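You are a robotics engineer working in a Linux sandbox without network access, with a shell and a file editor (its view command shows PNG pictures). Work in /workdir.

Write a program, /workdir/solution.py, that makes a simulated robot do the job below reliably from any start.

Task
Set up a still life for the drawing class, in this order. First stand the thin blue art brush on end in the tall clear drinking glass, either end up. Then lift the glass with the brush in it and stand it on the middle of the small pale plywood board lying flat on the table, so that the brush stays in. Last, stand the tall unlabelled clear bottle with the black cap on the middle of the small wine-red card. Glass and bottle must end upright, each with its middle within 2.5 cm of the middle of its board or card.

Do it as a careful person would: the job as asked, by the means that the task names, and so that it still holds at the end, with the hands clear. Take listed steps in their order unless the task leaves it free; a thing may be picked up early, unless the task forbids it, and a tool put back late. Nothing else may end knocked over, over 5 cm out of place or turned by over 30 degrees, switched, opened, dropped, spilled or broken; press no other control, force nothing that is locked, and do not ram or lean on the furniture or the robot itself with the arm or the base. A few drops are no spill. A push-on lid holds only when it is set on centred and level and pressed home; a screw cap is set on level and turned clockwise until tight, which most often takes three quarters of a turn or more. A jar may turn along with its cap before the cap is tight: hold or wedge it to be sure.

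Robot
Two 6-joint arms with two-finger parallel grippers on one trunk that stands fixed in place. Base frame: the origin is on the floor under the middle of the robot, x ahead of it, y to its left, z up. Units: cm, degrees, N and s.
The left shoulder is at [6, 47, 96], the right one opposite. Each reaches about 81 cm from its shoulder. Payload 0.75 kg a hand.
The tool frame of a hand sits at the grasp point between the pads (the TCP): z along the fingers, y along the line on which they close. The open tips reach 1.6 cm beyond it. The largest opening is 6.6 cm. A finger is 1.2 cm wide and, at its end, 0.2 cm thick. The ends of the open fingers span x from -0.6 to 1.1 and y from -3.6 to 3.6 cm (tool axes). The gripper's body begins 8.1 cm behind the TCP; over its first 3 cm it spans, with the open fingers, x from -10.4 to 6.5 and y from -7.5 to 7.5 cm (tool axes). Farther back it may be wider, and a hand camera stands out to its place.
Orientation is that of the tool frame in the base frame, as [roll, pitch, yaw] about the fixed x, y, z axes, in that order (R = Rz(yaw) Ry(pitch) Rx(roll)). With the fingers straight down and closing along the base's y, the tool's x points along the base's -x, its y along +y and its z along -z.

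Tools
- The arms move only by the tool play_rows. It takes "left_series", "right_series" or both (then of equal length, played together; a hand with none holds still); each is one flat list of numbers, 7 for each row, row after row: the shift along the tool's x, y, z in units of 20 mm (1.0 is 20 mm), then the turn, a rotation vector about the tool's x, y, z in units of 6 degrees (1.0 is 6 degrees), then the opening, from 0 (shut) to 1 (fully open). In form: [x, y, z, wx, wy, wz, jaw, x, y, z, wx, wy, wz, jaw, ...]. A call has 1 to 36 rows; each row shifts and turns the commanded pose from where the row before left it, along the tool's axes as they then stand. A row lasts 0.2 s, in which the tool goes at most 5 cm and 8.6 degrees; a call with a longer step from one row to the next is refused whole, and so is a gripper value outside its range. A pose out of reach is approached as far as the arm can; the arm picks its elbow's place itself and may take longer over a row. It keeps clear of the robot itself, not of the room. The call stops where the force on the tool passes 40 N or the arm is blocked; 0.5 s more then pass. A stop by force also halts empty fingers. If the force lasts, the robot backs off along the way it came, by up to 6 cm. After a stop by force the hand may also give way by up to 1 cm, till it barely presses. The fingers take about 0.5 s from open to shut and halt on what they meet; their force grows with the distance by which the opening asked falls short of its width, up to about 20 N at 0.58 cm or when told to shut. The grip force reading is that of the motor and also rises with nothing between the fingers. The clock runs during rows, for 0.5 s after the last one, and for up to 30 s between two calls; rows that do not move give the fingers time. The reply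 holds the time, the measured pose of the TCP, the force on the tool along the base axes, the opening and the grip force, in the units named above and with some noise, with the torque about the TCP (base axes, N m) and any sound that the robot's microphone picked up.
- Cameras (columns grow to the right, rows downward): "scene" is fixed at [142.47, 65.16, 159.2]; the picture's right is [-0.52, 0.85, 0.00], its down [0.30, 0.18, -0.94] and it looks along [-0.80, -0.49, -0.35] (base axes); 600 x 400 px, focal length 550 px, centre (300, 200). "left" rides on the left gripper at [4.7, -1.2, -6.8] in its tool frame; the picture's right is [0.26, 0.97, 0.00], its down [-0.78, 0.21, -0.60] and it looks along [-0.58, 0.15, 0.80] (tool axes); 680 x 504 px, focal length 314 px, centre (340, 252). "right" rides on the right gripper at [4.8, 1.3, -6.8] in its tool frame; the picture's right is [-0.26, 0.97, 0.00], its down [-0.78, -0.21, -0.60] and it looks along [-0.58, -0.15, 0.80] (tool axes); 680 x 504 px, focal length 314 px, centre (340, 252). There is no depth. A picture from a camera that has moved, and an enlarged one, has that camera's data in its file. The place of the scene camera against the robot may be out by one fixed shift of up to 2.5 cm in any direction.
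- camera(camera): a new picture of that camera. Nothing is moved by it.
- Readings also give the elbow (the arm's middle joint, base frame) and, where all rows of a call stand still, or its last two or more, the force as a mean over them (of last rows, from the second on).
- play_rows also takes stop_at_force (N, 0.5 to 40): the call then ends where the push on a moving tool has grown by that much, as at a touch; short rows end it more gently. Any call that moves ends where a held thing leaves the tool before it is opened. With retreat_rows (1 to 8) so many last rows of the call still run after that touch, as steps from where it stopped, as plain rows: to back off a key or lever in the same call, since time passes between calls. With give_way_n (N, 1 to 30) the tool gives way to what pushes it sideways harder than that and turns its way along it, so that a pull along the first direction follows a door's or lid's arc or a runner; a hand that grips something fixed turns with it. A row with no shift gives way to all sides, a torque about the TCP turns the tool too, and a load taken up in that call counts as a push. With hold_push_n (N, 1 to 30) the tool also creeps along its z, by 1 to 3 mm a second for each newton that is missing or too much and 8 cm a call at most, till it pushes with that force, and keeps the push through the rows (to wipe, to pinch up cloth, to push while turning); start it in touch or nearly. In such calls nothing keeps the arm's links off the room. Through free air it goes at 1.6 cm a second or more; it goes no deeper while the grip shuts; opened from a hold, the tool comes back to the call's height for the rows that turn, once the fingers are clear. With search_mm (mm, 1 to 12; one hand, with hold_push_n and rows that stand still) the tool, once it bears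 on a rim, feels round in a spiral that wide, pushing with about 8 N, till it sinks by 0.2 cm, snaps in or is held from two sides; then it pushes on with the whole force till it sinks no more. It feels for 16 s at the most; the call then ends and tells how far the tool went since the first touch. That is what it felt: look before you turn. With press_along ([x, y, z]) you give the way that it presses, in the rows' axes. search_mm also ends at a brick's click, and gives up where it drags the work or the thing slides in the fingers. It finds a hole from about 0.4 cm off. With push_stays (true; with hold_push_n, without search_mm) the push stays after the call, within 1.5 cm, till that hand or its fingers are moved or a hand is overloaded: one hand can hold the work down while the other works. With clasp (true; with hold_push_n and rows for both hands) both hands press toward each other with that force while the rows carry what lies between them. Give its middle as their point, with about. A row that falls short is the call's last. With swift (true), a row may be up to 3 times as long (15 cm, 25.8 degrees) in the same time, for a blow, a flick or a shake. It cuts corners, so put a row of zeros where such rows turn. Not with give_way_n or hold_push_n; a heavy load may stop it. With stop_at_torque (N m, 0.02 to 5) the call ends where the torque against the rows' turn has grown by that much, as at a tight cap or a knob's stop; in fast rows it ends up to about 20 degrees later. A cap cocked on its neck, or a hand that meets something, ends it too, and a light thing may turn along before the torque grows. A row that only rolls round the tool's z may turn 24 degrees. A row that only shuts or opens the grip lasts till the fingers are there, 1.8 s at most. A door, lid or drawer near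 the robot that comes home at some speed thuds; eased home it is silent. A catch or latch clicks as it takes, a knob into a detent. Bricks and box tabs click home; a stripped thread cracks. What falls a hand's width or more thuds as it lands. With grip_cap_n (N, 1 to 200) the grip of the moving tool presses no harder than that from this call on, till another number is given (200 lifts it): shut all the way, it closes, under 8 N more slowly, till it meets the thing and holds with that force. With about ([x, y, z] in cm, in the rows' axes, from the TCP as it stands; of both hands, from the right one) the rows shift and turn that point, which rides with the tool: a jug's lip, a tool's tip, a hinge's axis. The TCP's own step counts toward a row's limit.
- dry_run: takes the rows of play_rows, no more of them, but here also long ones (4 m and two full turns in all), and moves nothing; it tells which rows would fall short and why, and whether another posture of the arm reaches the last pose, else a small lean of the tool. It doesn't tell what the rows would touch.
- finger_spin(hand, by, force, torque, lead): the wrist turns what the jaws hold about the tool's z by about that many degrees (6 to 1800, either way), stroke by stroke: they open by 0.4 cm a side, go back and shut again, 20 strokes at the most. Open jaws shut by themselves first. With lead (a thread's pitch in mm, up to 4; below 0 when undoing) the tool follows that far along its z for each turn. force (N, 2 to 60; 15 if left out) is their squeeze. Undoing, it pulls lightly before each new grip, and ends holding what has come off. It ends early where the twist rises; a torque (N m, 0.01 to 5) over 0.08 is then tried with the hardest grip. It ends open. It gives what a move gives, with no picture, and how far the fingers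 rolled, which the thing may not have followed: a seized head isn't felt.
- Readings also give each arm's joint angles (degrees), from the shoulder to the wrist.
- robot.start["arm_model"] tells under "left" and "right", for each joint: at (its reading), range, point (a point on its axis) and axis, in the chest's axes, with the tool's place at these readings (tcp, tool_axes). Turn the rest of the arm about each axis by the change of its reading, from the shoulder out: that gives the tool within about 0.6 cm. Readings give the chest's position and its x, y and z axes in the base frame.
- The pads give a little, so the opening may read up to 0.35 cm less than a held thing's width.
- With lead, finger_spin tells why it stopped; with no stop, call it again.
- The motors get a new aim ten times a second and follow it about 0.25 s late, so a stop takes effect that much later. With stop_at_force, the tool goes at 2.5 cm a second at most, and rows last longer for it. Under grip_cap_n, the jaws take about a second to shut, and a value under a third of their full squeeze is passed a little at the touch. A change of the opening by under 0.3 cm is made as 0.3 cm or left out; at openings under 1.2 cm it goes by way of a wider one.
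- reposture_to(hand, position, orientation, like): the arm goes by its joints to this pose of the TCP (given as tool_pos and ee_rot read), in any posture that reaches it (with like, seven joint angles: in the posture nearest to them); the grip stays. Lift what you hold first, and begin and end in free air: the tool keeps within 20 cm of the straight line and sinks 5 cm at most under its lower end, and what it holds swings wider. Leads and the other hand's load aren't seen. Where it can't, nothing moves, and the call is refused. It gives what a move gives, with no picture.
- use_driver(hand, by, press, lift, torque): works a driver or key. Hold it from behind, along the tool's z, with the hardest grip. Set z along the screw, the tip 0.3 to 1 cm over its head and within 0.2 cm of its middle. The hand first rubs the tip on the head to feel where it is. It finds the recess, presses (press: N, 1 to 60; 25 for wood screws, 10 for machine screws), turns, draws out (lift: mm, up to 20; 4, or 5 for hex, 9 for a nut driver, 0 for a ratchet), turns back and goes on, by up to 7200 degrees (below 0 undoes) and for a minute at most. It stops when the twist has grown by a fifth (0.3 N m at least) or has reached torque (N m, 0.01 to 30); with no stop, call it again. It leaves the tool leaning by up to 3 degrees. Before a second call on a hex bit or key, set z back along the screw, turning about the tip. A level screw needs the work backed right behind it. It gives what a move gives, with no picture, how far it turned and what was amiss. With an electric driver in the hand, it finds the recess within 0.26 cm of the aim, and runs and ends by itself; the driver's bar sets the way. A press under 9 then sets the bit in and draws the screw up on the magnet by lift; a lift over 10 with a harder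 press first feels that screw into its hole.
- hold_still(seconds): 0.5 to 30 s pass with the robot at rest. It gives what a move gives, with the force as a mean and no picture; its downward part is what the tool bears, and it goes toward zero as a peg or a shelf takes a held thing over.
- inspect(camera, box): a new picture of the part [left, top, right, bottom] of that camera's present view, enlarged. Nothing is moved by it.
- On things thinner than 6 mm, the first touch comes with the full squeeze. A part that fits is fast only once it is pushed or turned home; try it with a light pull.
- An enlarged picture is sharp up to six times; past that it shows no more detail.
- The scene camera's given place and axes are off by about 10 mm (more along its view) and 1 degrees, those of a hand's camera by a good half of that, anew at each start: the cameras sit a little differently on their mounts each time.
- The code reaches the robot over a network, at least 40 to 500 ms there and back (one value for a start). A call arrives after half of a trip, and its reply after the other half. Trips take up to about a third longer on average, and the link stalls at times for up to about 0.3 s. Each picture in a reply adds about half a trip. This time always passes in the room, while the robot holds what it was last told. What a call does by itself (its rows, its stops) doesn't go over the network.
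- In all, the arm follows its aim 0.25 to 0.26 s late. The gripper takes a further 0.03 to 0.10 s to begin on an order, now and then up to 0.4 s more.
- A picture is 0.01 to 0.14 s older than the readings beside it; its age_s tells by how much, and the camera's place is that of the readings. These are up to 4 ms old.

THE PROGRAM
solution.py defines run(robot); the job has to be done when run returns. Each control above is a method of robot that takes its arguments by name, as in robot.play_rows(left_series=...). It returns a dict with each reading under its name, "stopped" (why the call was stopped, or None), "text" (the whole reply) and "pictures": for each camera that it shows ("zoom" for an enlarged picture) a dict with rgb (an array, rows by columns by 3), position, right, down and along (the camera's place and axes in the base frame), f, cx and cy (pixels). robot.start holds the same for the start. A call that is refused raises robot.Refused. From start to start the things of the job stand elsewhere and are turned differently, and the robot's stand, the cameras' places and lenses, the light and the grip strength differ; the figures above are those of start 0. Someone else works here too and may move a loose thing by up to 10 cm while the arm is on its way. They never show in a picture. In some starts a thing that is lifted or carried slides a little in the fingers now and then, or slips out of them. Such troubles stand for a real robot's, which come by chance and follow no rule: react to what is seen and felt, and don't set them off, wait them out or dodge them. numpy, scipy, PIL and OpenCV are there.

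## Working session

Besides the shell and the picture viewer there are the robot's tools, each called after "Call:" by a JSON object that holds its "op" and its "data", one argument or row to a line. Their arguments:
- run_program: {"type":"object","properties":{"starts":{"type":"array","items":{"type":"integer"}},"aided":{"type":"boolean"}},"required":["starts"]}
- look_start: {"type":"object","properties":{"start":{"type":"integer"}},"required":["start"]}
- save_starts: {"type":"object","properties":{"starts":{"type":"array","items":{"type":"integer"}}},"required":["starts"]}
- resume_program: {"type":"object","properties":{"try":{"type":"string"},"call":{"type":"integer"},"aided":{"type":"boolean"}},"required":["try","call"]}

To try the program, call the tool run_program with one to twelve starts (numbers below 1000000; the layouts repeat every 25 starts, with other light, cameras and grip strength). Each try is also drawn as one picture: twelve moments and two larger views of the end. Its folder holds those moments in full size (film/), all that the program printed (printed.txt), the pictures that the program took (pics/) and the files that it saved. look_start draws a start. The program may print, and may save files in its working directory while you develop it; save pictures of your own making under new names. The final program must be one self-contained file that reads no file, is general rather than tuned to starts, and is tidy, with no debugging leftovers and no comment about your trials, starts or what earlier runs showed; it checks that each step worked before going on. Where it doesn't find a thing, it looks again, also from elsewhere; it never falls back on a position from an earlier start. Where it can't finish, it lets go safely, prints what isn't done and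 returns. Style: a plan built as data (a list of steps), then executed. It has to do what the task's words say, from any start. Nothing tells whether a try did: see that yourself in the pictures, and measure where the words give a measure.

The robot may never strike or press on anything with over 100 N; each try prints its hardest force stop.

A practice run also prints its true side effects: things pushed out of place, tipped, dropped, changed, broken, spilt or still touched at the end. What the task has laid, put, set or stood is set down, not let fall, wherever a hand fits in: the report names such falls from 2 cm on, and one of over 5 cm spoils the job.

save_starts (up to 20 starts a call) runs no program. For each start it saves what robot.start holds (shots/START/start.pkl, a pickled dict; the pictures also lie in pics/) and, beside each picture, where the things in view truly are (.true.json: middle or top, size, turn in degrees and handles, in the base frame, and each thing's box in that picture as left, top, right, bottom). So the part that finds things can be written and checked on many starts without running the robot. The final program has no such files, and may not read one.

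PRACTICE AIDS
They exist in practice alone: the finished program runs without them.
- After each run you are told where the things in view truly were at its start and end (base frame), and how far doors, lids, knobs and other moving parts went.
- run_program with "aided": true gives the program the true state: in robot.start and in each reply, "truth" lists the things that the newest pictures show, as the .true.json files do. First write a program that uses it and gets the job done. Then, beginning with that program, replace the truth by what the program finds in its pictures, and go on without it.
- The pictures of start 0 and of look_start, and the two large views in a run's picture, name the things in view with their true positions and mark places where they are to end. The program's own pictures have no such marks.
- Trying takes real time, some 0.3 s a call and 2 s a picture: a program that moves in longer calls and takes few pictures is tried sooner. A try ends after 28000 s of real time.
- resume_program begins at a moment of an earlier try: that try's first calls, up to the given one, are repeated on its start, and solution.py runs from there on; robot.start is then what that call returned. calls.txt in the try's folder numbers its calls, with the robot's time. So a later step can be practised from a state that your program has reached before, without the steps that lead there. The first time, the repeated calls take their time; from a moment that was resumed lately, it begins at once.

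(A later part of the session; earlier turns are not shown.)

View /workdir/v/a.png

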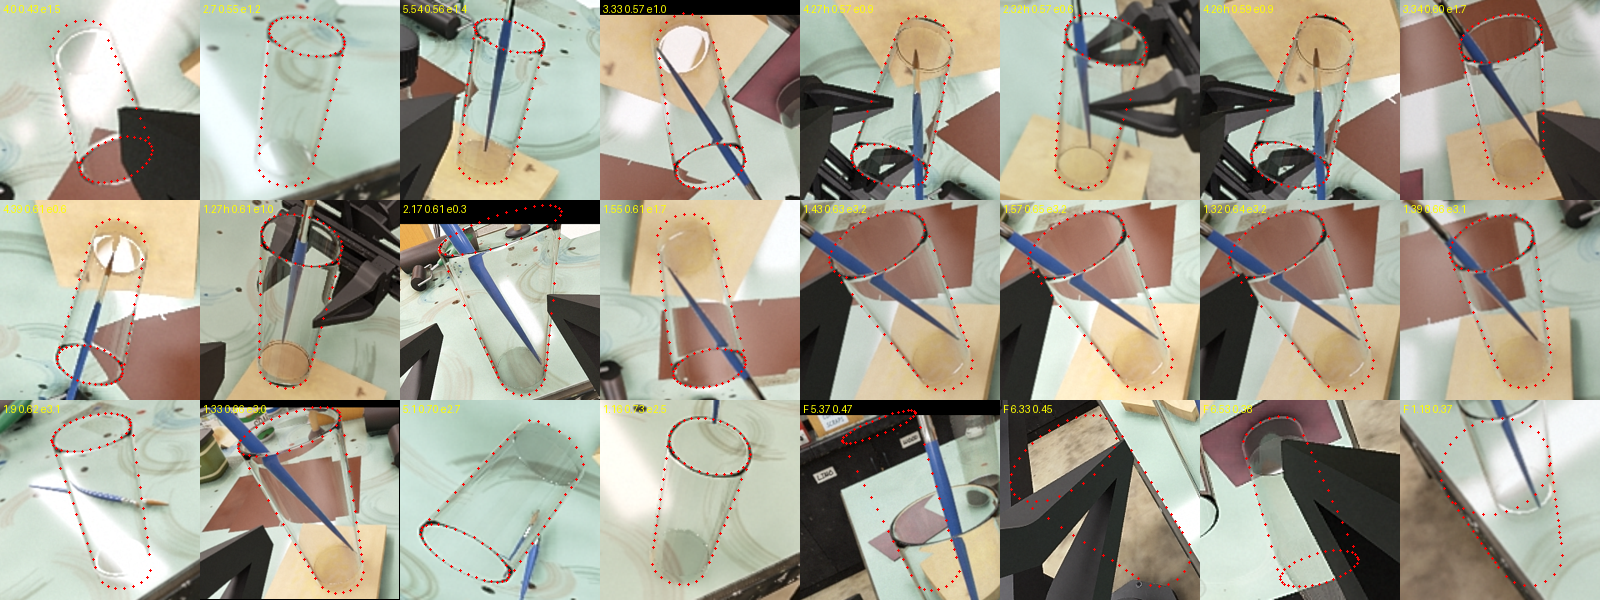

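```bash
cd /workdir && ls && cat build.sh && wc -l src/*.py && cat src/1_head.py src/2_see.py
```

```text
__pycache__
base.py
build.sh
calib.pkl
calib1.py
calib2.py
collect.py
data.py
dev.py
devwrap.py
e1.py
fing.py
fing2.py
kin.py
lg.sh
mont.py
p1.py
pics
runs
shots
show1.py
show2.py
showlog.py
solution.py
src
src_v1
start0
summ.py
sv.py
t1.py
t2.py
t3.py
t4.py
v
vs.py
z.py
#!/bin/bash
cd /workdir; cat src/*.py > solution.py; [ "$1" = final ] || cat devwrap.py >> solution.py; python3 -m py_compile solution.py
   89 src/1_head.py
  373 src/2_see.py
  190 src/3_arm.py
  179 src/4_cell.py
  216 src/5_brush.py
  205 src/6_stand.py
   64 src/7_plan.py
 1316 total
"""Set up a still life: brush into the glass, glass onto the board, bottle onto the card.

The arms' readings are off by about a centimetre and a few degrees, so every fine move is steered
by pictures: a hand that grips watches the thing against its own fingertips, and the other hand
watches whatever is being put in or set down.  Units are cm and degrees, in the base frame.
"""
from contextlib import suppress
from copy import copy
from dataclasses import dataclass
from functools import partial
from itertools import chain, islice, product

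import cv2
import numpy as np
from scipy.ndimage import gaussian_filter, map_coordinates
from scipy.optimize import least_squares
from scipy.spatial import KDTree
from scipy.spatial.transform import Rotation

TABLE = 90.0                                # height of the table top
WORK_AREA = ((36.0, 80.0), (-60.0, 54.0))   # x and y range in which things are looked for
OPENING = 6.6                               # of the jaws, at most
UP = np.array([0.0, 0.0, 1.0])


class Trouble(Exception):
    """A step went wrong in a way that another attempt may put right."""


# ---------------------------------------------------------------- geometry

def unit(v):
    return v / np.linalg.norm(v, axis=-1, keepdims=True)


def turn(axes, *angles):
    """Matrix of successive turns about the moving axes; the angles may be arrays."""
    return Rotation.from_euler(axes, np.stack(np.broadcast_arrays(*angles), -1), degrees=True).as_matrix()


def spin(vector):
    return Rotation.from_rotvec(vector, degrees=True).as_matrix()


def swing(start, end):
    """The smallest rotation that takes one unit vector to another."""
    normal = np.cross(start, end)
    size = np.linalg.norm(normal)
    return spin(normal / max(size, 1e-9) * np.degrees(np.arctan2(size, start @ end)))


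def along(heading):
    return np.array([np.cos(np.radians(heading)), np.sin(np.radians(heading)), 0.0])


def bearing(v):
    return np.degrees(np.arctan2(v[1], v[0]))


def apart(a, b):
    """Distance over the table."""
    return float(np.hypot(a[0] - b[0], a[1] - b[1]))


def side_grip(heading, pitch):
    """Tool axes with level jaws and the camera on top, the fingers pitched below the horizontal."""
    return turn("ZYZ", heading, 90.0 + pitch, 180.0)


def lattice(*ranges):
    return np.array(list(product(*ranges)), float)


def spread(reach, step):
    """Steps to either side of zero."""
    return np.arange(-int(reach / step), int(reach / step) + 1) * step


def compose(outer, inner):
    """A pose is a place and axes; the inner one is given in the outer one's frame."""
    return outer[0] + outer[1] @ inner[0], outer[1] @ inner[1]


def invert(pose):
    return -pose[1].T @ pose[0], pose[1].T


def shifted(pose, shift):
    return pose[0] + shift, pose[1]


# ---------------------------------------------------------------- pictures

def ramp(value, none, full):
    return np.clip((value - none) / (full - none), 0, 1)


def sample(image, pixels):
    return map_coordinates(image, [pixels[..., 1], pixels[..., 0]], order=1, cval=np.nan)


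def finger_corners(width):
    """For each finger, its outline from the root's outer edge round the tip to the root's inner edge."""
    corners = np.array([[1.93, 2.48, -4], [0.74, 0.2, 1.6], [0.74, 0, 1.6], [-0.24, 0, 1.6], [-2.16, 0.5, -4]])
    return np.array([(corners + [0, width / 2, 0]) * [1, side, 1] for side in (1, -1)])


class Camera:
    """A pinhole at a given place with given axes (right, down, along)."""

    def __init__(self, picture, pose=None):
        self.eye, self.axes = pose or self.pose_of(picture)
        self.focal, self.centre = picture["f"], np.array([picture["cx"], picture["cy"]]) - 0.5

    @staticmethod
    def pose_of(picture):
        axes = np.transpose([picture[key] for key in ("right", "down", "along")])
        return np.array(picture["position"], float), Rotation.from_matrix(axes).as_matrix()

    def project(self, points):
        local = (points - self.eye) @ self.axes
        return self.centre + self.focal * local[..., :2] / np.maximum(local[..., 2:], 1e-3)


class View(Camera):
    """A picture turned into maps of how much each pixel looks like each material."""

    def __init__(self, picture, pose=None, fingers=()):
        super().__init__(picture, pose)
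        colour = np.log(np.asarray(picture["rgb"], np.float32) + 12)
        self.hidden = np.zeros(colour.shape[:2], np.uint8)
        for corners in fingers:
            outline = self.project(corners)
            outline[[0, -1]] += 3 * (outline[[0, -1]] - outline[[1, -2]])
            cv2.fillPoly(self.hidden, [outline.astype(np.int32)], 1)
        self.hidden = cv2.dilate(self.hidden, np.ones((5, 5), np.uint8)) > 0
        red, green, blue = np.moveaxis(colour - self.table_colour(colour), -1, 0)
        grey = (red + green + blue) / 3
        self.maps = {
            "shade": -grey / 0.2,
            "black": -grey / 0.7 * ramp(np.ptp([red - 0.06, green, blue - 0.04], axis=0), 0.35, 0.15),
            "wood": ramp(red - blue, 0.04, 0.26) * ramp(green - blue, 0.0, 0.08) * ramp(red, -0.6, -0.3),
            "wine": ramp(red - green, 0.12, 0.26) * ramp(blue - green, 0.0, 0.09),
            "blue": ramp(blue - (red + green) / 2, 0.05, 0.3) * ramp(green - red, -0.06, 0.0),
            "seam": self.seams(colour)}
        self.blurred = {}

    @staticmethod
    def seams(colour):
        """Edges of any colour and either sense, faint ones too: complex numbers at twice their normal's angle."""
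        down, across = np.gradient(gaussian_filter(colour, (0.9, 0.9, 0)), axis=(0, 1))
        squares = (across + 1j * down) ** 2
        energy = gaussian_filter(np.abs(squares).sum(axis=2), 3)
        return squares.sum(axis=2) / (energy + NOISE * np.percentile(energy, 25))

    def table_colour(self, colour):
        """The table's top gives the white balance and the brightness."""
        pixels = self.project(lattice(np.arange(*WORK_AREA[0]), np.arange(*WORK_AREA[1]), [TABLE])).astype(int)
        column, row = pixels[np.all((pixels >= 0) & (pixels < colour.shape[1::-1]), axis=1)].T
        found = colour[row, column][~self.hidden[row, column]]
        found = found[(found[:, 1] > found[:, 0] - 0.02) & (found[:, 1] > 4.7)]
        return np.median(found, axis=0) if len(found) > 20 else np.log([218.0, 232.0, 222.0])

    def anchored(self, sighting, place):
        """This view with its camera turned and shifted so that the sighted thing stands upright at a place."""
        view = copy(self)
        view.eye, view.axes = self.eye + place - sighting.place, sighting.level @ self.axes
        return view

    def tint(self, name, blur):
        blur = 1.3 ** round(np.log(blur) / np.log(1.3))
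        if (name, blur) not in self.blurred:
            self.blurred[name, blur] = np.where(self.hidden, np.nan, gaussian_filter(self.maps[name], blur))
        return self.blurred[name, blur]


def fit_lens(picture, brightest, mount, width):
    """A hand camera's real pose in the tool frame, from the dark fingertips, and the share of them that fits."""
    corners = finger_corners(width)
    shares = [(0, np.linspace(0.45, 0.95, 10)), (2, np.linspace(0.2, 0.8, 5)), (3, np.linspace(0.05, 0.6, 10))]
    starts, ends, share = (np.concatenate(parts, axis=1) for parts in zip(*[
        (corners[:, [k] * len(t)], corners[:, [k + 1] * len(t)], t[None, :, None]) for k, t in shares]))
    points = (starts + share * (ends - starts)).reshape(-1, 3)

    def lens(change):
        return mount[0] + change[:3], spin(change[3:]) @ mount[1]

    def marks(change):
        return Camera(picture, lens(change)).project(points)

    nominal = Camera(picture, mount)
    normals = (unit(nominal.project(ends) - nominal.project(starts))[..., ::-1]
               * [[[-1, 1]], [[1, -1]]]).reshape(-1, 2)
    image = cv2.GaussianBlur(brightest, (0, 0), 0.8)

    def step(pixels, gap):
        return np.nan_to_num(sample(image, pixels + gap * normals) - sample(image, pixels - gap * normals))

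    span = np.arange(-1.6, 1.61, 0.1)
    shifts = lattice(span, span, span[::4])
    pixels = nominal.project(points - shifts[:, None])
    change = np.r_[shifts[np.clip(step(pixels, 5), -40, 80).mean(axis=1).argmax()], 0, 0, 0]
    for reach in (10, 5, 2.5):
        offered = marks(change) + np.arange(-reach, reach + 0.1, 0.25)[:, None, None] * normals
        steps = step(offered, 0.8)
        found, clear = offered[steps.argmax(axis=0), np.arange(len(points))], steps.max(axis=0) > 15
        change = least_squares(lambda c: np.r_[((marks(c) - found) * normals).sum(axis=1) * clear, c / 1.2],
                               change, loss="soft_l1").x
    fitting = clear & (np.abs(((marks(change) - found) * normals).sum(axis=1)) < 1)
    return lens(change), fitting.mean()


# ---------------------------------------------------------------- the things and their outlines

@dataclass(frozen=True)
class Stroke:
    """Marks along a part of a thing's outline, in the thing's frame, and how they show."""
    points: np.ndarray
    heart: tuple            # a point inside this part
    tint: str
    kind: str               # a "line", an "edge" with the tint inside, or a "faint" mark of either sort
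    breadth: float = 0.0    # of a line
    trust: float = 1.0
    leads: bool = False     # searched for first


def arc(radius, height, start, end, count):
    return radius * np.array([along(angle) for angle in np.linspace(start, end, count)]) + height * UP


def flanks(eye, top, bottom, count):
    """Both sides of a round wall between two (radius, height), as seen from the eye."""
    grazing = np.degrees(np.arccos(min(top[0] / np.hypot(*eye[:2]), 1)))
    return [np.linspace(*(radius * along(bearing(eye) + side * grazing) + height * UP
                          for radius, height in (top, bottom)), count) for side in (1, -1)]


def glass_outline(eye):
    """From the middle of the rim."""
    near = bearing(eye)
    return [Stroke(arc(3.04, 0, near - 85, near + 85, 16), (0, 0, 0), "shade", "rim", 0.25, leads=True),
            Stroke(arc(3.04, 0, near + 95, near + 265, 16), (0, 0, 0), "shade", "lip", 0.17, leads=True),
            Stroke(arc(2.75, -14.9, near - 65, near + 65, 8), (0, 0, -13), "seam", "faint", 0.15, 0.6),
            *(Stroke(wall, (0, 0, -7), "seam", "faint", 0.15, 0.7)
              for wall in flanks(eye, (3.05, -1), (2.78, -13.5), 12))]


def bottle_outline(eye):
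    """From the middle of the cap; the ink gives the lean."""
    near = bearing(eye)
    return [Stroke(arc(1.52, 0.74, near + 100, near + 260, 8), (0, 0, 0), "black", "edge", leads=True),
            Stroke(arc(1.55, 0.75, near - 60, near + 60, 6), (0, 0, -3), "black", "edge", trust=0.7, leads=True),
            Stroke(arc(1.58, -1.25, near - 75, near + 75, 8), (0, 0, 0), "black", "edge", trust=0.7, leads=True),
            *(Stroke(side, (0, 0, 0), "black", "edge", leads=True)
              for side in flanks(eye, (1.57, 0.6), (1.57, -0.6), 6)),
            Stroke(arc(2.8, -19.5, near + 90, near + 270, 10), (0, 0, -20), "black", "edge", trust=0.5),
            Stroke(arc(2.8, -21.8, near - 90, near + 90, 10), (0, 0, -21), "black", "edge", trust=0.5)]


def slab_outline(size, tint):
    """From the middle of the top; a side that faces the eye adds to the outline."""
    def outline(eye):
        corners = np.array([[1, 1, 0], [-1, 1, 0], [-1, -1, 0], [1, -1, 0], [1, 1, 0]]) * size / 2
        edges = [np.linspace(a + 0.1 * (b - a), b + 0.1 * (a - b), 8) for a, b in zip(corners, corners[1:])]
        facing = [(eye - edge.mean(axis=0)) @ edge.mean(axis=0) > 0 for edge in edges]
        return [Stroke(edge - size[2] * UP * faces, (0, 0, 0), tint, "edge", leads=True)
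                for edge, faces in zip(edges, facing)]
    return outline


def brush_outline(eye):
    """From the middle of the blue handle, x toward the bristles."""
    axis = np.array([1.0, 0.0, 0.0])
    across = unit(np.cross(axis, eye)) * np.linspace(-0.06, 0.06, 3)[:, None]
    return [Stroke(np.linspace(-7.3, 7.8, 16)[:, None] * axis, (0, 0, 0), "blue", "line", 0.7, leads=True),
            Stroke(np.linspace(11.8, 13.3, 5)[:, None] * axis, (0, 0, 0), "wood", "line", 0.6, 0.5),
            *(Stroke(end * axis + across, (0, 0, 0), "blue", "edge", trust=0.6) for end in (-8.35, 8.35))]


@dataclass(frozen=True)
class Thing:
    name: str
    outline: callable
    height: float           # of the outline's origin above what the thing rests on
    grain: float            # step of the search
    enough: float           # the score from which it counts as seen
    yaws: range = None      # none for a round thing


BRUSH_ENDS = (-8.35, 14.15)         # along its x
GLASS_FLOOR = 13.6                  # below the rim, inside
BOARD_SIZE, CARD_SIZE = np.array([16.0, 13.0, 1.8]), np.array([11.0, 13.0, 0.3])
BRUSH = Thing("brush", brush_outline, 0.45, 0.9, 0.68, range(0, 360, 8))
GLASS = Thing("glass", glass_outline, 15.0, 0.3, 0.76)
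BOTTLE = Thing("bottle", bottle_outline, 22.3, 0.4, 0.6)
BOARD = Thing("board", slab_outline(BOARD_SIZE, "wood"), BOARD_SIZE[2], 1.5, 0.7, range(0, 180, 12))
CARD = Thing("card", slab_outline(CARD_SIZE, "wine"), CARD_SIZE[2], 1.5, 0.7, range(0, 180, 12))
THINGS = [BOARD, CARD, GLASS, BOTTLE, BRUSH]


def body(thing, pose):
    """Points on a thing that can be carried; those of the glass leave room for the brush in it."""
    if thing is BRUSH:
        return pose[0] + np.linspace(*BRUSH_ENDS, 10)[:, None] * pose[1][:, 0]
    rings = [(3.2, -14), (3.2, -7), (3.2, 0), (4.4, 8)] if thing is GLASS else [(3.2, -21), (3.2, -15), (3.2, -9)]
    return pose[0] + np.vstack([arc(*ring, 0, 315, 8) for ring in rings]) @ pose[1].T


@dataclass(frozen=True)
class Sighting:
    """A thing's pose as one camera has it, that camera's errors included."""
    pos: np.ndarray
    axes: np.ndarray
    eye: np.ndarray
    score: float

    @property
    def level(self):
        """The turn about the camera that stands the thing upright."""
        return swing(self.axes[:, 2], UP)

    @property
    def place(self):
        return self.eye + self.level @ (self.pos - self.eye)


NOISE, GAIN, MIX, OUT = 3.0, 0.8, 0.4, 0.5


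def respond(view, stroke, pos, axes, grain, shifts=np.zeros(1)):
    """How plainly each mark shows, for one pose or many, when shifted outward by these pixels."""
    def project(points):
        return view.project(pos[..., None, :] + points @ np.swapaxes(axes, -1, -2))

    pixels = project(stroke.points)
    normals = unit(np.gradient(pixels, axis=-2) + 1e-9)[..., ::-1] * [1, -1]
    normals *= np.copysign(1, ((pixels - project(np.array([stroke.heart]))) * normals).sum(axis=-1, keepdims=True))
    scale = view.focal / np.median(np.linalg.norm(pos + axes @ stroke.points.mean(axis=0) - view.eye, axis=-1))
    blur = max(0.6, 0.4 * scale * max(grain, 0.6 * stroke.breadth))
    gap = max(1.0 + blur, scale * (grain + stroke.breadth))

    def read(side, tint=stroke.tint):
        offered = pixels[..., None, :] + (shifts + side * gap)[:, None] * normals[..., None, :]
        return sample(view.tint(tint, blur), offered)

    def seam(side):
        turned = read(side, "seam") * (normals[..., :1] - 1j * normals[..., 1:]) ** 2
        return (turned.real - np.abs(turned.imag)) * max(1.0, blur / 2) * GAIN

    if stroke.kind == "edge":
        shown = (read(-1) - read(1)) * 1.6
    elif stroke.kind == "line":
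        shown = (read(0) - np.maximum(read(-1), read(1))) * 1.6
    elif stroke.kind == "rim":
        shown = MIX * (read(0) - np.maximum(read(-1), read(1))).clip(0, 0.7) * 1.6 + (1 - MIX) * seam(0)
    elif stroke.kind == "lip":
        shown = MIX * (read(0) - read(-1)).clip(0, 1.1) + (1 - MIX) * seam(0)
    else:
        shown = seam(0) - OUT * seam(1).clip(0)
    return pixels, normals, shown


def rate(view, strokes, pos, axes, grain, shifts=np.zeros(1), unseen=0.25):
    """The share of an outline that shows, for one pose or many; what is hidden counts for little."""
    parts = {}
    for stroke in strokes:
        shown = np.fmax.reduce(respond(view, stroke, pos, axes, grain, shifts)[2], axis=-1)
        parts.setdefault(stroke.leads, []).append(np.nan_to_num(np.sqrt(np.clip(shown, 0, 1)), nan=unseen))
    return np.prod([np.concatenate(part, axis=-1).mean(axis=-1) for part in parts.values()], axis=0) ** (1 / len(parts))


def settle(views, thing, pose, grain, expected=None, leeway=(1, 1, 1, 2.5, 2.5, 5), pivot=None):
    """Draw an outline from a first pose onto what the views show.

    The leeway tells how far the thing may be shifted and turned from the expected pose.  It leans
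    about the pivot: about the camera, as a rule, since a thing that seems to lean is due to that.
    """
    origin, upright = expected or pose
    lever = origin - (views[0].eye if pivot is None else pivot)

    def swept(change):
        return origin + np.cross(np.radians([change[3], change[4], 0]), lever)

    def posed(change):
        return swept(change) + change[:3], spin(change[3:]) @ upright

    def misfit(change):
        pos, axes = posed(change)
        offsets = np.concatenate([((view.project(pos + points @ axes.T) - found) * normals).sum(axis=1) * weight
                                  for view, points, found, normals, weight in matches])
        return np.r_[offsets / (1 + (3 * offsets / span) ** 2) ** 0.3, 2 * change / leeway]

    change = np.r_[0, 0, 0, Rotation.from_matrix(pose[1] @ upright.T).as_rotvec(degrees=True)]
    change[:3] = pose[0] - swept(change)
    for reach in np.geomspace(2 * grain, 0.2, 4):
        pos, axes = posed(change)
        matches = []
        for view in views:
            span = max(1.5, reach * view.focal / np.linalg.norm(pos - view.eye))
            shifts = np.linspace(-span, span, 41)
            for stroke in thing.outline((view.eye - pos) @ axes):
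                pixels, normals, shown = respond(view, stroke, pos, axes, 0.1 * reach, shifts)
                shown = np.nan_to_num(shown)
                best = (shown * (1 - 0.3 * (shifts / span) ** 2)).argmax(axis=1)
                weight = stroke.trust * ramp(shown.max(axis=1), 0.15, 0.7) * (best % 40 > 0)
                matches.append((view, stroke.points, pixels + shifts[best, None] * normals, normals, weight))
        change = least_squares(misfit, change, x_scale=leeway, max_nfev=12, ftol=1e-3).x
    pos, axes = posed(change)
    doubt = 0.02 * np.sum(np.maximum(np.abs(change / leeway) - 2, 0) ** 2)
    return Sighting(pos, axes, views[0].eye, min(standing_out(view, thing, pos, axes) for view in views) - doubt)


def standing_out(view, thing, pos, axes):
    """How well an outline shows, less a share of how well it would by chance right beside that place."""
    strokes = thing.outline((view.eye - pos) @ axes)
    leading = [stroke for stroke in strokes if stroke.leads]
    near, aside = np.linspace(-1, 1, 3), max(5.0, 0.7 * view.focal / np.linalg.norm(pos - view.eye))
    chance = np.mean([rate(view, leading, pos, axes, 0.1, near + shift, 0.0) for shift in (-aside, aside)])
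    return float(rate(view, strokes, pos, axes, 0.1, near) - 0.5 * chance)


def search(view, thing, near=None, within=4.0, lean=6):
    """The best match for a thing near a place, or anywhere on the table; None if there is no good one."""
    grain, is_round = thing.grain, thing.yaws is None
    if near is None:
        height, rises = TABLE + thing.height, [-2, 0, 2]
        spans = [np.arange(*span, grain) for span in WORK_AREA]
    else:
        grain *= np.clip(np.linalg.norm(view.eye - near) / 36, 0.55, 1)
        height, rises = near[2], spread(min(within, 2.6), 1.3 * grain)
        spans = [middle + spread(within, grain) for middle in near[:2]]
    places = lattice(*spans, height + np.array(rises if is_round else [0]))
    places = places[np.all(np.abs(view.project(places) - view.centre) < view.centre + 20, axis=1)]
    if not len(places):
        return None
    if is_round:
        axes = turn("Z", bearing((view.eye - places).T))
        eye = np.median(np.einsum("ni,nij->nj", view.eye - places, axes), axis=0)
    else:
        axes = np.tile(turn("Z", np.array(thing.yaws)), (len(places), 1, 1))
        places, eye = np.repeat(places, len(thing.yaws), axis=0), 40 * UP
    scores = rate(view, [stroke for stroke in thing.outline(eye) if stroke.leads], places, axes, grain)
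    pixels, beside = view.project(places), 2 * grain * view.focal / np.linalg.norm(places - view.eye, axis=1)
    leans = spin(lattice(*[spread(lean * is_round, 1)] * 2, [0]))
    sightings = []
    for _ in range(20 if near is None else 8):
        best = scores.argmax()
        place, upright = places[best], axes[best]
        scores[(axes[:, :, 0] @ upright[:, 0] > 0.9) & (np.linalg.norm(pixels - pixels[best], axis=1) < beside)] = -1
        fits = rate(view, thing.outline((view.eye - place) @ upright), np.tile(place, (len(leans), 1)),
                    leans @ upright, grain)
        sightings.append(settle([view], thing, (place, leans[fits.argmax()] @ upright), grain,
                                (np.r_[place[:2], height], upright), (5, 5, 1, 0.4 * lean, 0.4 * lean, 15)))
    best = max(sightings, key=lambda sighting: sighting.score)
    return best if best.score > thing.enough - (0 if near is None else 0.2) else None


def pick_brush_pose(views, places, axes):
    """Of many poses of the brush off the table, the one that shows best in all views, drawn onto them."""
    scores = sum(rate(view, BRUSH.outline((view.eye - places[0]) @ axes[0]), places, axes, 0.5) for view in views)
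    return max((settle(views, BRUSH, (places[k], axes[k]), 0.5, leeway=(1.5, 1.5, 1.5, 5, 5, 5), pivot=places[k])
                for k in np.argsort(scores)[-30::6]), key=lambda sighting: sighting.score)
```

```bash
cd /workdir && cat src/3_arm.py src/4_cell.py
```

```text
# ---------------------------------------------------------------- the arms

class Arm:
    """One arm: its kinematics, its camera, and moves that make up for the joints' friction."""

    LOW = np.array([-170.0, -90.0, 8.0, -165.0, 12.0, -165.0])     # keeps the wrist off its singularity
    HIGH = np.array([170.0, 64.0, 165.0, 165.0, 121.0, 165.0])
    SLACK = np.array([0.25, 0.9, 0.5, 0.3, 0.25, 0.3])             # how far each joint trails its aim
    BODY = np.vstack([                                             # points on the gripper, tool frame
        lattice([-3, 3], np.linspace(-7.5, 7.5, 7), [-8.1, -10.5]),
        lattice([-6, -8.2, -10.4], [-2.4, 0, 2.4], [-10.3, -14.5]),
        lattice([6.6], [-2.4, 0, 2.4], [-6.5, -9]),
        lattice([-3, 3], [-3, 3], [-13, -16, -19, -22])])

    def __init__(self, robot, side):
        self.robot, self.side = robot, side
        model = robot.start["arm_model"][side]
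        _, shoulder, _, elbow, _, wrist, _ = np.array(model["point"])
        self.shoulder = shoulder + robot.start["chest position"]
        self.links = [np.linalg.norm(v) for v in (elbow - shoulder, wrist - elbow, model["tcp"] - wrist)]
        self.bend = np.degrees(np.arctan2(elbow[0] - shoulder[0], elbow[2] - shoulder[2])) - model["at"][1]
        self.jaw = 1.0
        self.held = None                    # the thing between the fingers
        self.hold = None                    # its pose in the tool frame
        self.taken_at = None                # the tool's pose when it was gripped
        self.bias = np.zeros(6)             # aim less reading, friction apart
        self.sense = np.zeros(6)            # the way that each joint last went
        self.read(robot.start)
        self.aim = self.home = self.joints
        picture = robot.start["pictures"][side]
        self.mount = compose(invert(self.pose), Camera.pose_of(picture))
        self.lens, self.lens_fit = self.mount, 0.7      # the camera's pose against the real fingers
        self.brightest = np.mean(picture["rgb"], axis=2)

    @property
    def pose(self):
        return self.pos, self.axes

    @property
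    def load(self):
        return body(self.held, self.hold) if self.held else ()

    def read(self, reply):
        self.pos = np.array(reply[self.side + "_tool_pos"], float)
        self.axes = Rotation.from_euler("xyz", reply[self.side + "_ee_rot"], degrees=True).as_matrix()
        self.width = reply[self.side + "_grip_width"]
        self.joints = self.solve(self.pos, self.axes)

    def forward(self, joints):
        """Tool place, tool axes, elbow and wrist for one posture or for many."""
        waist, shoulder, elbow, twist, tilt, roll = np.transpose(joints)
        upper = turn("ZY", waist, shoulder + self.bend)
        fore = turn("ZY", waist, shoulder + elbow)
        axes = fore @ turn("ZYZ", twist, tilt, roll)
        elbow_at = self.shoulder + self.links[0] * upper[..., 2]
        wrist_at = elbow_at + self.links[1] * fore[..., 2]
        return wrist_at + self.links[2] * axes[..., 2], axes, elbow_at, wrist_at

    def solve(self, pos, axes):
        """Joints for a pose, with no regard to their ranges."""
        upper, fore, hand = self.links
        wrist = pos - hand * axes[:, 2] - self.shoulder
        span = np.linalg.norm(wrist)
        lean = np.degrees(np.arccos(wrist[2] / span))
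        cosines = (span ** 2 + np.array([1, -1]) * (upper ** 2 - fore ** 2)) / (2 * span * np.array([upper, fore]))
        back, ahead = np.degrees(np.arccos(np.clip(cosines, -1, 1)))
        rest = turn("ZY", bearing(wrist), lean + ahead).T @ axes
        return np.array([bearing(wrist), lean - back - self.bend, back + ahead + self.bend, bearing(rest[:, 2]),
                         np.degrees(np.arccos(np.clip(rest[2, 2], -1, 1))), bearing([-rest[2, 0], rest[2, 1]])])

    def reach(self, pos, axes, spare=0.0):
        """Joints for a pose, or None unless the arm gets there with some centimetres and degrees to spare."""
        wrist = pos - self.links[2] * axes[:, 2] - self.shoulder
        if np.linalg.norm(wrist) > self.links[0] + self.links[1] - 0.3 - spare or np.hypot(*wrist[:2]) < 11 + spare:
            return None
        joints = self.solve(pos, axes)
        return joints if np.all((joints >= self.LOW + 3 * spare) & (joints <= self.HIGH - 3 * spare)) else None

    def line(self, *poses, spare=0.0):
        """Postures along the straight ways between poses, or None if the arm can't follow them."""
        path = [self.solve(*poses[0])]
        for start, end in zip(poses, poses[1:]):
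            rotation = Rotation.from_matrix(end[1] @ start[1].T).as_rotvec(degrees=True)
            count = int(max(np.linalg.norm(end[0] - start[0]) / 2.5, np.linalg.norm(rotation) / 6)) + 1
            for share in np.arange(1, count + 1) / count:
                joints = self.reach(start[0] + share * (end[0] - start[0]), spin(share * rotation) @ start[1], spare)
                if joints is None or np.abs(joints - path[-1]).max() > 40:
                    return None
                path.append(joints)

    def hull(self, postures, jaw=OPENING, load=()):
        """Points on the fingers, gripper, load and the forearm's underside, for each posture."""
        pos, axes, elbow, wrist = self.forward(np.atleast_2d(postures))
        fingers = [(x * wide, y * (jaw / 2 + thick), z) for x in (-1, 1) for y in (-1, 1)
                   for wide, thick, z in ((0.6, 0.1, 1.6), (1.4, 1.4, -1.5), (2.2, 2.8, -5.0))]
        points = np.vstack([self.BODY, fingers, *load])
        forearm = elbow[:, None] + (wrist - elbow)[:, None] * np.linspace(0, 0.9, 9)[:, None] - 3.5 * UP
        return np.concatenate([pos[:, None] + points @ axes.transpose(0, 2, 1), forearm], axis=1)

    def play(self, rows):
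        """Play rows of shift and turn with the present jaw order."""
        for first in range(0, len(rows), 36):
            series = [float(value) for row in rows[first:first + 36] for value in (*row, self.jaw)]
            reply = self.robot.play_rows(**{self.side + "_series": series})
            self.read(reply)
            if reply["stopped"]:
                self.aim, self.sense = self.joints + self.bias, np.zeros(6)
                raise Trouble(f"the {self.side} arm was stopped: {reply['stopped']}")

    def follow(self, path, speed=1.0, free=True):
        """Go through postures, easing in and out.  Off free air, what falls short is not made up for."""
        pos, axes, _, _ = self.forward(path)
        turns = np.degrees(Rotation.from_matrix(axes[:-1].transpose(0, 2, 1) @ axes[1:]).magnitude())
        effort = np.max([np.linalg.norm(np.diff(pos, axis=0), axis=1) / 3.6, turns / 6.0,
                         np.abs(np.diff(path, axis=0)).max(axis=1) / 10.0], axis=0)
        marks = np.r_[0, np.cumsum(effort + 1e-6)] / speed
        count = int(np.ceil(marks[-1])) + 2
        pace = np.minimum(np.minimum(np.arange(count) + 0.5, count - 0.5 - np.arange(count)) / 2, 1)
        stops = np.cumsum(pace) / pace.sum() * marks[-1]
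        steps = np.transpose([np.interp(stops, marks, joint) for joint in path.T])
        aims, turning_point = [self.aim], path[0]
        for step in steps:
            going = np.abs(step - turning_point) > 0.12
            self.sense = np.where(going, np.sign(step - turning_point), self.sense)
            turning_point = np.where(going, step, turning_point)
            aims.append(step + self.bias + self.sense * self.SLACK)
        self.aim = aims[-1]
        self.play(self.rows_through(np.array(aims)))
        if free:
            self.bias = self.bias + 0.7 * np.clip(path[-1] - self.joints, -3, 3)

    def rows_through(self, aims):
        pos, axes, _, _ = self.forward(aims)
        rows = []
        for k in range(len(aims) - 1):
            shift = axes[k].T @ (pos[k + 1] - pos[k])
            rotation = Rotation.from_matrix(axes[k].T @ axes[k + 1]).as_rotvec(degrees=True)
            parts = int(max(np.linalg.norm(shift) / 4.9, np.linalg.norm(rotation) / 8.4)) + 1
            rows += [np.r_[spin(rotation * part / parts).T @ shift / 2, rotation / 6] / parts for part in range(parts)]
        return rows

    def glide(self, pos, axes, speed=0.5, within=np.inf, free=True):
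        """Go straight to a pose, and nudge the tool until it reads that near."""
        for _ in range(4):
            path = self.line(self.pose, (pos, axes))
            if path is None:
                raise Trouble(f"the {self.side} arm can't get to {np.round(pos)}")
            self.follow(path, speed, free)
            if np.linalg.norm(self.pos - pos) < within:
                return

    def touch_down(self, pose, farthest, way=-UP):
        """Sink from a pose in short steps until the tool stays behind its aim."""
        aim, least = self.pose, np.inf
        for depth in np.arange(0.6, farthest, 0.3):
            path = self.line(aim, shifted(pose, depth * way))
            if path is None:
                break
            self.follow(path, 0.25, free=False)
            aim = shifted(pose, depth * way)
            lag = self.pos[2] - aim[0][2]
            least = min(least, lag)
            if lag > least + 0.5:
                return
        raise Trouble(f"the {self.side} hand felt nothing under it")

    def withdraw(self):
        """Draw the empty fingers straight back and then up, as far as the arm goes."""
        for way, lengths in ((-self.axes[:, 2], (4, 2)), (unit(0.3 * UP - self.axes[:, 2]), (6, 3)), (UP, (12, 8, 4))):
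            for length in lengths:
                path = self.line(self.pose, shifted(self.pose, length * way))
                if path is not None:
                    self.follow(path, 0.3)
                    break

    def set_jaw(self, width):
        self.jaw = width / OPENING
        self.play(np.zeros((4, 6)))

    def look(self):
        picture = self.robot.camera(camera=self.side)["pictures"][self.side]
        self.pos, self.axes = compose(Camera.pose_of(picture), invert(self.mount))
        self.joints = self.solve(*self.pose)
        if self.jaw == 1 and self.lens_fit < 0.95:
            self.brightest = np.maximum(self.brightest, np.mean(picture["rgb"], axis=2))
            lens, fit = fit_lens(picture, self.brightest, self.mount, self.width)
            if fit > self.lens_fit:
                self.lens, self.lens_fit = lens, fit
        return View(picture, compose(self.pose, self.lens), self.pos + finger_corners(self.width) @ self.axes.T)


# ---------------------------------------------------------------- the table as a whole

class Cell:
    """Both arms, where the things were last seen, safe ways between them, and places to look from."""

    MARGIN = 5.0            # kept from everything on long moves
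    CLUTTER = 79.0          # beyond this x stand the workshop's own things
    OVERVIEWS = [("right", (55, -24)), ("left", (61, 22)), ("right", (58, 6)), ("left", (54, -4)),
                 ("right", (56, -42)), ("left", (56, 38))]

    def __init__(self, robot):
        self.robot = robot
        self.arms = {side: Arm(robot, side) for side in ("right", "left")}
        self.poses = {}
        self.lean = None        # the way that the brush leans while it stands in the glass
        self.lost_at = None     # where the search for a missing thing begins

    def other(self, arm):
        return self.arms["left" if arm.side == "right" else "right"]

    def nearest_arms(self, place):
        return sorted(self.arms.values(), key=lambda arm: apart(arm.shoulder, place))

    def rest(self, place):
        """The height of what a thing at this place rests on."""
        for slab, size in ((BOARD, BOARD_SIZE), (CARD, CARD_SIZE)):
            if slab in self.poses:
                middle, axes = self.poses[slab]
                if np.all(np.abs((place - middle) @ axes)[:2] < size[:2] / 2):
                    return middle[2]
        return TABLE

    def note(self, thing, sighting):
        rest = TABLE if thing in (BOARD, CARD) else self.rest(sighting.place)
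        self.poses[thing] = np.r_[sighting.place[:2], rest + thing.height], spin(bearing(sighting.axes[:, 0]) * UP)

    def posts(self, skip=None):
        """Upright cylinders round the tall things, as the middle of the top and the radius."""
        tops = {thing: pose[0] for thing, pose in self.poses.items() if thing is not skip}
        posts = [(tops[thing] + rise * UP, 3.2) for thing, rise in ((GLASS, 0), (BOTTLE, 0.8)) if thing in tops]
        if GLASS in tops and self.lean is not None:
            posts.append((tops[GLASS] + 2 * self.lean + 8 * UP, 4.0))
        return posts

    def gaps(self, arm, hulls, skip=None):
        """For each hull, its least distance from the table, the clutter, the other arm and each post."""
        x, z = hulls[..., 0], hulls[..., 2]
        located = {*self.poses, *(each.held for each in self.arms.values())}
        ground = np.where(x < 30, TABLE + 7, TABLE if {GLASS, BOTTLE} <= located else TABLE + 23)
        if BOARD in self.poses:
            ground = ground + 2 * (np.linalg.norm(hulls - self.poses[BOARD][0], axis=-1) < 12)
        other = self.other(arm)
        gaps = [z - ground, np.maximum(self.CLUTTER - x, z - TABLE - 32),
                KDTree(other.hull(other.joints, load=other.load)[0]).query(hulls)[0] - 6]
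        for top, radius in self.posts(skip):
            beside, above = np.linalg.norm((hulls - top)[..., :2], axis=-1) - radius, z - top[2]
            gaps.append(np.hypot(beside.clip(0), above.clip(0)) + np.maximum(beside, above).clip(max=0))
        return np.min(gaps, axis=-1).T

    def route(self, arm, goal):
        """The shortest of some ways through the joints' space that keeps its distance; None if none does."""
        start, options = arm.joints, [[arm.joints, goal]]
        for back, fold in product((8, 16, 28, 42), (0, -0.7, 0.6)):
            lift = np.array([0, -back, fold * back, 0, 0, 0])
            options += [[start, (start + goal) / 2 + lift, goal], [start, start + lift, goal],
                        [start, goal + lift, goal], [start, start + lift, goal + lift, goal]]
        best, least = None, np.inf
        for stops in options:
            stops[1:-1] = [np.clip(stop, arm.LOW, arm.HIGH) for stop in stops[1:-1]]
            path = np.vstack([start] + [np.linspace(a, b, int(np.abs(b - a).max() / 4) + 2)[1:]
                                        for a, b in zip(stops, stops[1:])])
            pos, _, _, wrist = arm.forward(path)
            steps = np.linalg.norm(np.diff(pos, axis=0), axis=1) + 0.15 * np.abs(np.diff(path, axis=0)).max(axis=1)
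            if steps.sum() > least or np.linalg.norm((wrist - arm.shoulder)[:, :2], axis=1).min() < 6:
                continue
            gaps = self.gaps(arm, arm.hull(path, arm.jaw * OPENING, arm.load))
            tight = (self.MARGIN + 1 - gaps[1:]).clip(0).sum(axis=1)
            off_table = (WORK_AREA[0][0] + 10 - pos[1:, 0]).clip(0) * (arm.held is not None)
            cost = steps @ (1 + 0.5 * tight + 0.3 * off_table)
            if cost < least and np.all(gaps >= np.minimum(self.MARGIN, np.minimum(gaps[0], gaps[-1]) - 0.4)):
                best, least = path, cost
        return best

    def travel(self, arm, goal):
        path = self.route(arm, goal)
        if path is None:
            raise Trouble(f"the {arm.side} arm has no clear way")
        arm.follow(path, 1.0 if arm.held is None else 0.7)

    def park(self, arm):
        if np.abs(arm.joints - arm.home).max() > 5:
            self.travel(arm, arm.home)

    def views(self, arm, points, distance, rise, coming=None):
        """Take an arm to one new place after another from which it sees some points, and look.

        Coming: a hull that the other arm is about to take up.
        """
        middle, other = np.mean(points, axis=0), self.other(arm)
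        coming = other.hull(other.joints)[0] if coming is None else coming
        blinds = np.vstack([coming] + [top - np.arange(0, 21, 3)[:, None] * UP for top, _ in self.posts()])
        blinds = blinds[np.linalg.norm((blinds - middle)[:, :2], axis=1) > 5]
        options = []
        for aside, slope, far, roll in lattice(range(-60, 61, 10), range(25, 66, 10), (0.85, 1, 1.2, 1.45), (0, 180)):
            heading = bearing(middle - arm.shoulder) + aside
            sight = turn("ZY", heading, slope)[:, 0]
            axes = turn("ZYZ", heading, 90 + slope + (-20 if roll else 20), roll)
            joints = arm.reach(middle - far * distance * sight - axes @ arm.lens[0], axes, spare=1)
            if joints is not None:
                eye = middle - far * distance * sight
                lines = eye + np.linspace(0.1, 0.9, 16)[:, None, None] * (points - eye)
                options.append((joints, sight, lines, abs(slope - rise) / 12 + 4 * abs(far - 1)))
        if not options:
            return
        postures, sights, lines, costs = (np.array(column) for column in zip(*options))
        costs += 6 * ramp(KDTree(blinds).query(lines)[0].min(axis=1), 5, 2).mean(axis=1)
        hulls = arm.hull(postures)
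        while True:
            free = np.minimum(self.gaps(arm, hulls).min(axis=1), KDTree(coming).query(hulls)[0].min(axis=1) - 6)
            totals = np.where(free > self.MARGIN, costs + np.abs(postures - arm.joints).max(axis=1) / 200, np.inf)
            best = totals.argmin()
            if totals[best] == np.inf:
                return
            path = self.route(arm, postures[best])
            costs[best] = np.inf
            if path is not None:
                arm.follow(path)
                costs += 5 * ramp(sights @ sights[best], np.cos(np.radians(40)), np.cos(np.radians(15)))
                yield arm.look()

    def overviews(self, near=None):
        """Views of one part of the table after another, beginning near a place."""
        spots = sorted(self.OVERVIEWS, key=lambda spot: 0 if near is None else apart(spot[1], near))
        tours = [self.views(self.arms[side], np.array([[*spot, TABLE + 9]]), 48, 50) for side, spot in spots]
        for _ in range(2):
            for tour in tours:
                yield from islice(tour, 1)
            yield View(self.robot.camera(camera="scene")["pictures"]["scene"])

    def find(self, things):
        """Look all over the table for those of the things whose place isn't known."""
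        missing = [thing for thing in things if thing not in self.poses]
        for view in self.overviews(self.lost_at) if missing else ():
            levelled = False
            for thing in list(missing):
                sighting = search(view, thing)
                if sighting:
                    self.note(thing, sighting)
                    missing.remove(thing)
                    if not levelled:
                        view, levelled = view.anchored(sighting, self.poses[thing][0]), True
            if not missing:
                return
        if missing:
            raise Trouble("can't find the " + ", the ".join(thing.name for thing in missing))

    def lose(self, thing):
        self.lost_at = self.poses.pop(thing, (self.lost_at,))[0]
        return Trouble(f"the {thing.name} isn't where it was")

    def anchor(self, view, thing):
        """A view set right by a thing that it shows, or None.  A thing seen far off its place was moved."""
        place = self.poses[thing][0]
        sightings = [search(view, thing, place, 6)]
        if not sightings[0] or sightings[0].score < thing.enough:
            sightings.append(search(view, thing))
        sighting = max(filter(None, sightings), key=lambda found: found.score, default=None)
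        if sighting and apart(sighting.place, place) > 4.5:
            self.note(thing, sighting)
        return sighting and view.anchored(sighting, self.poses[thing][0])

    def watch(self, arm, thing, points, distance, rise, coming=None):
        """Views from one place after another, each set right by the thing."""
        for view in islice(self.views(arm, points, distance, rise, coming), 5):
            view = self.anchor(view, thing)
            if view:
                yield view
```

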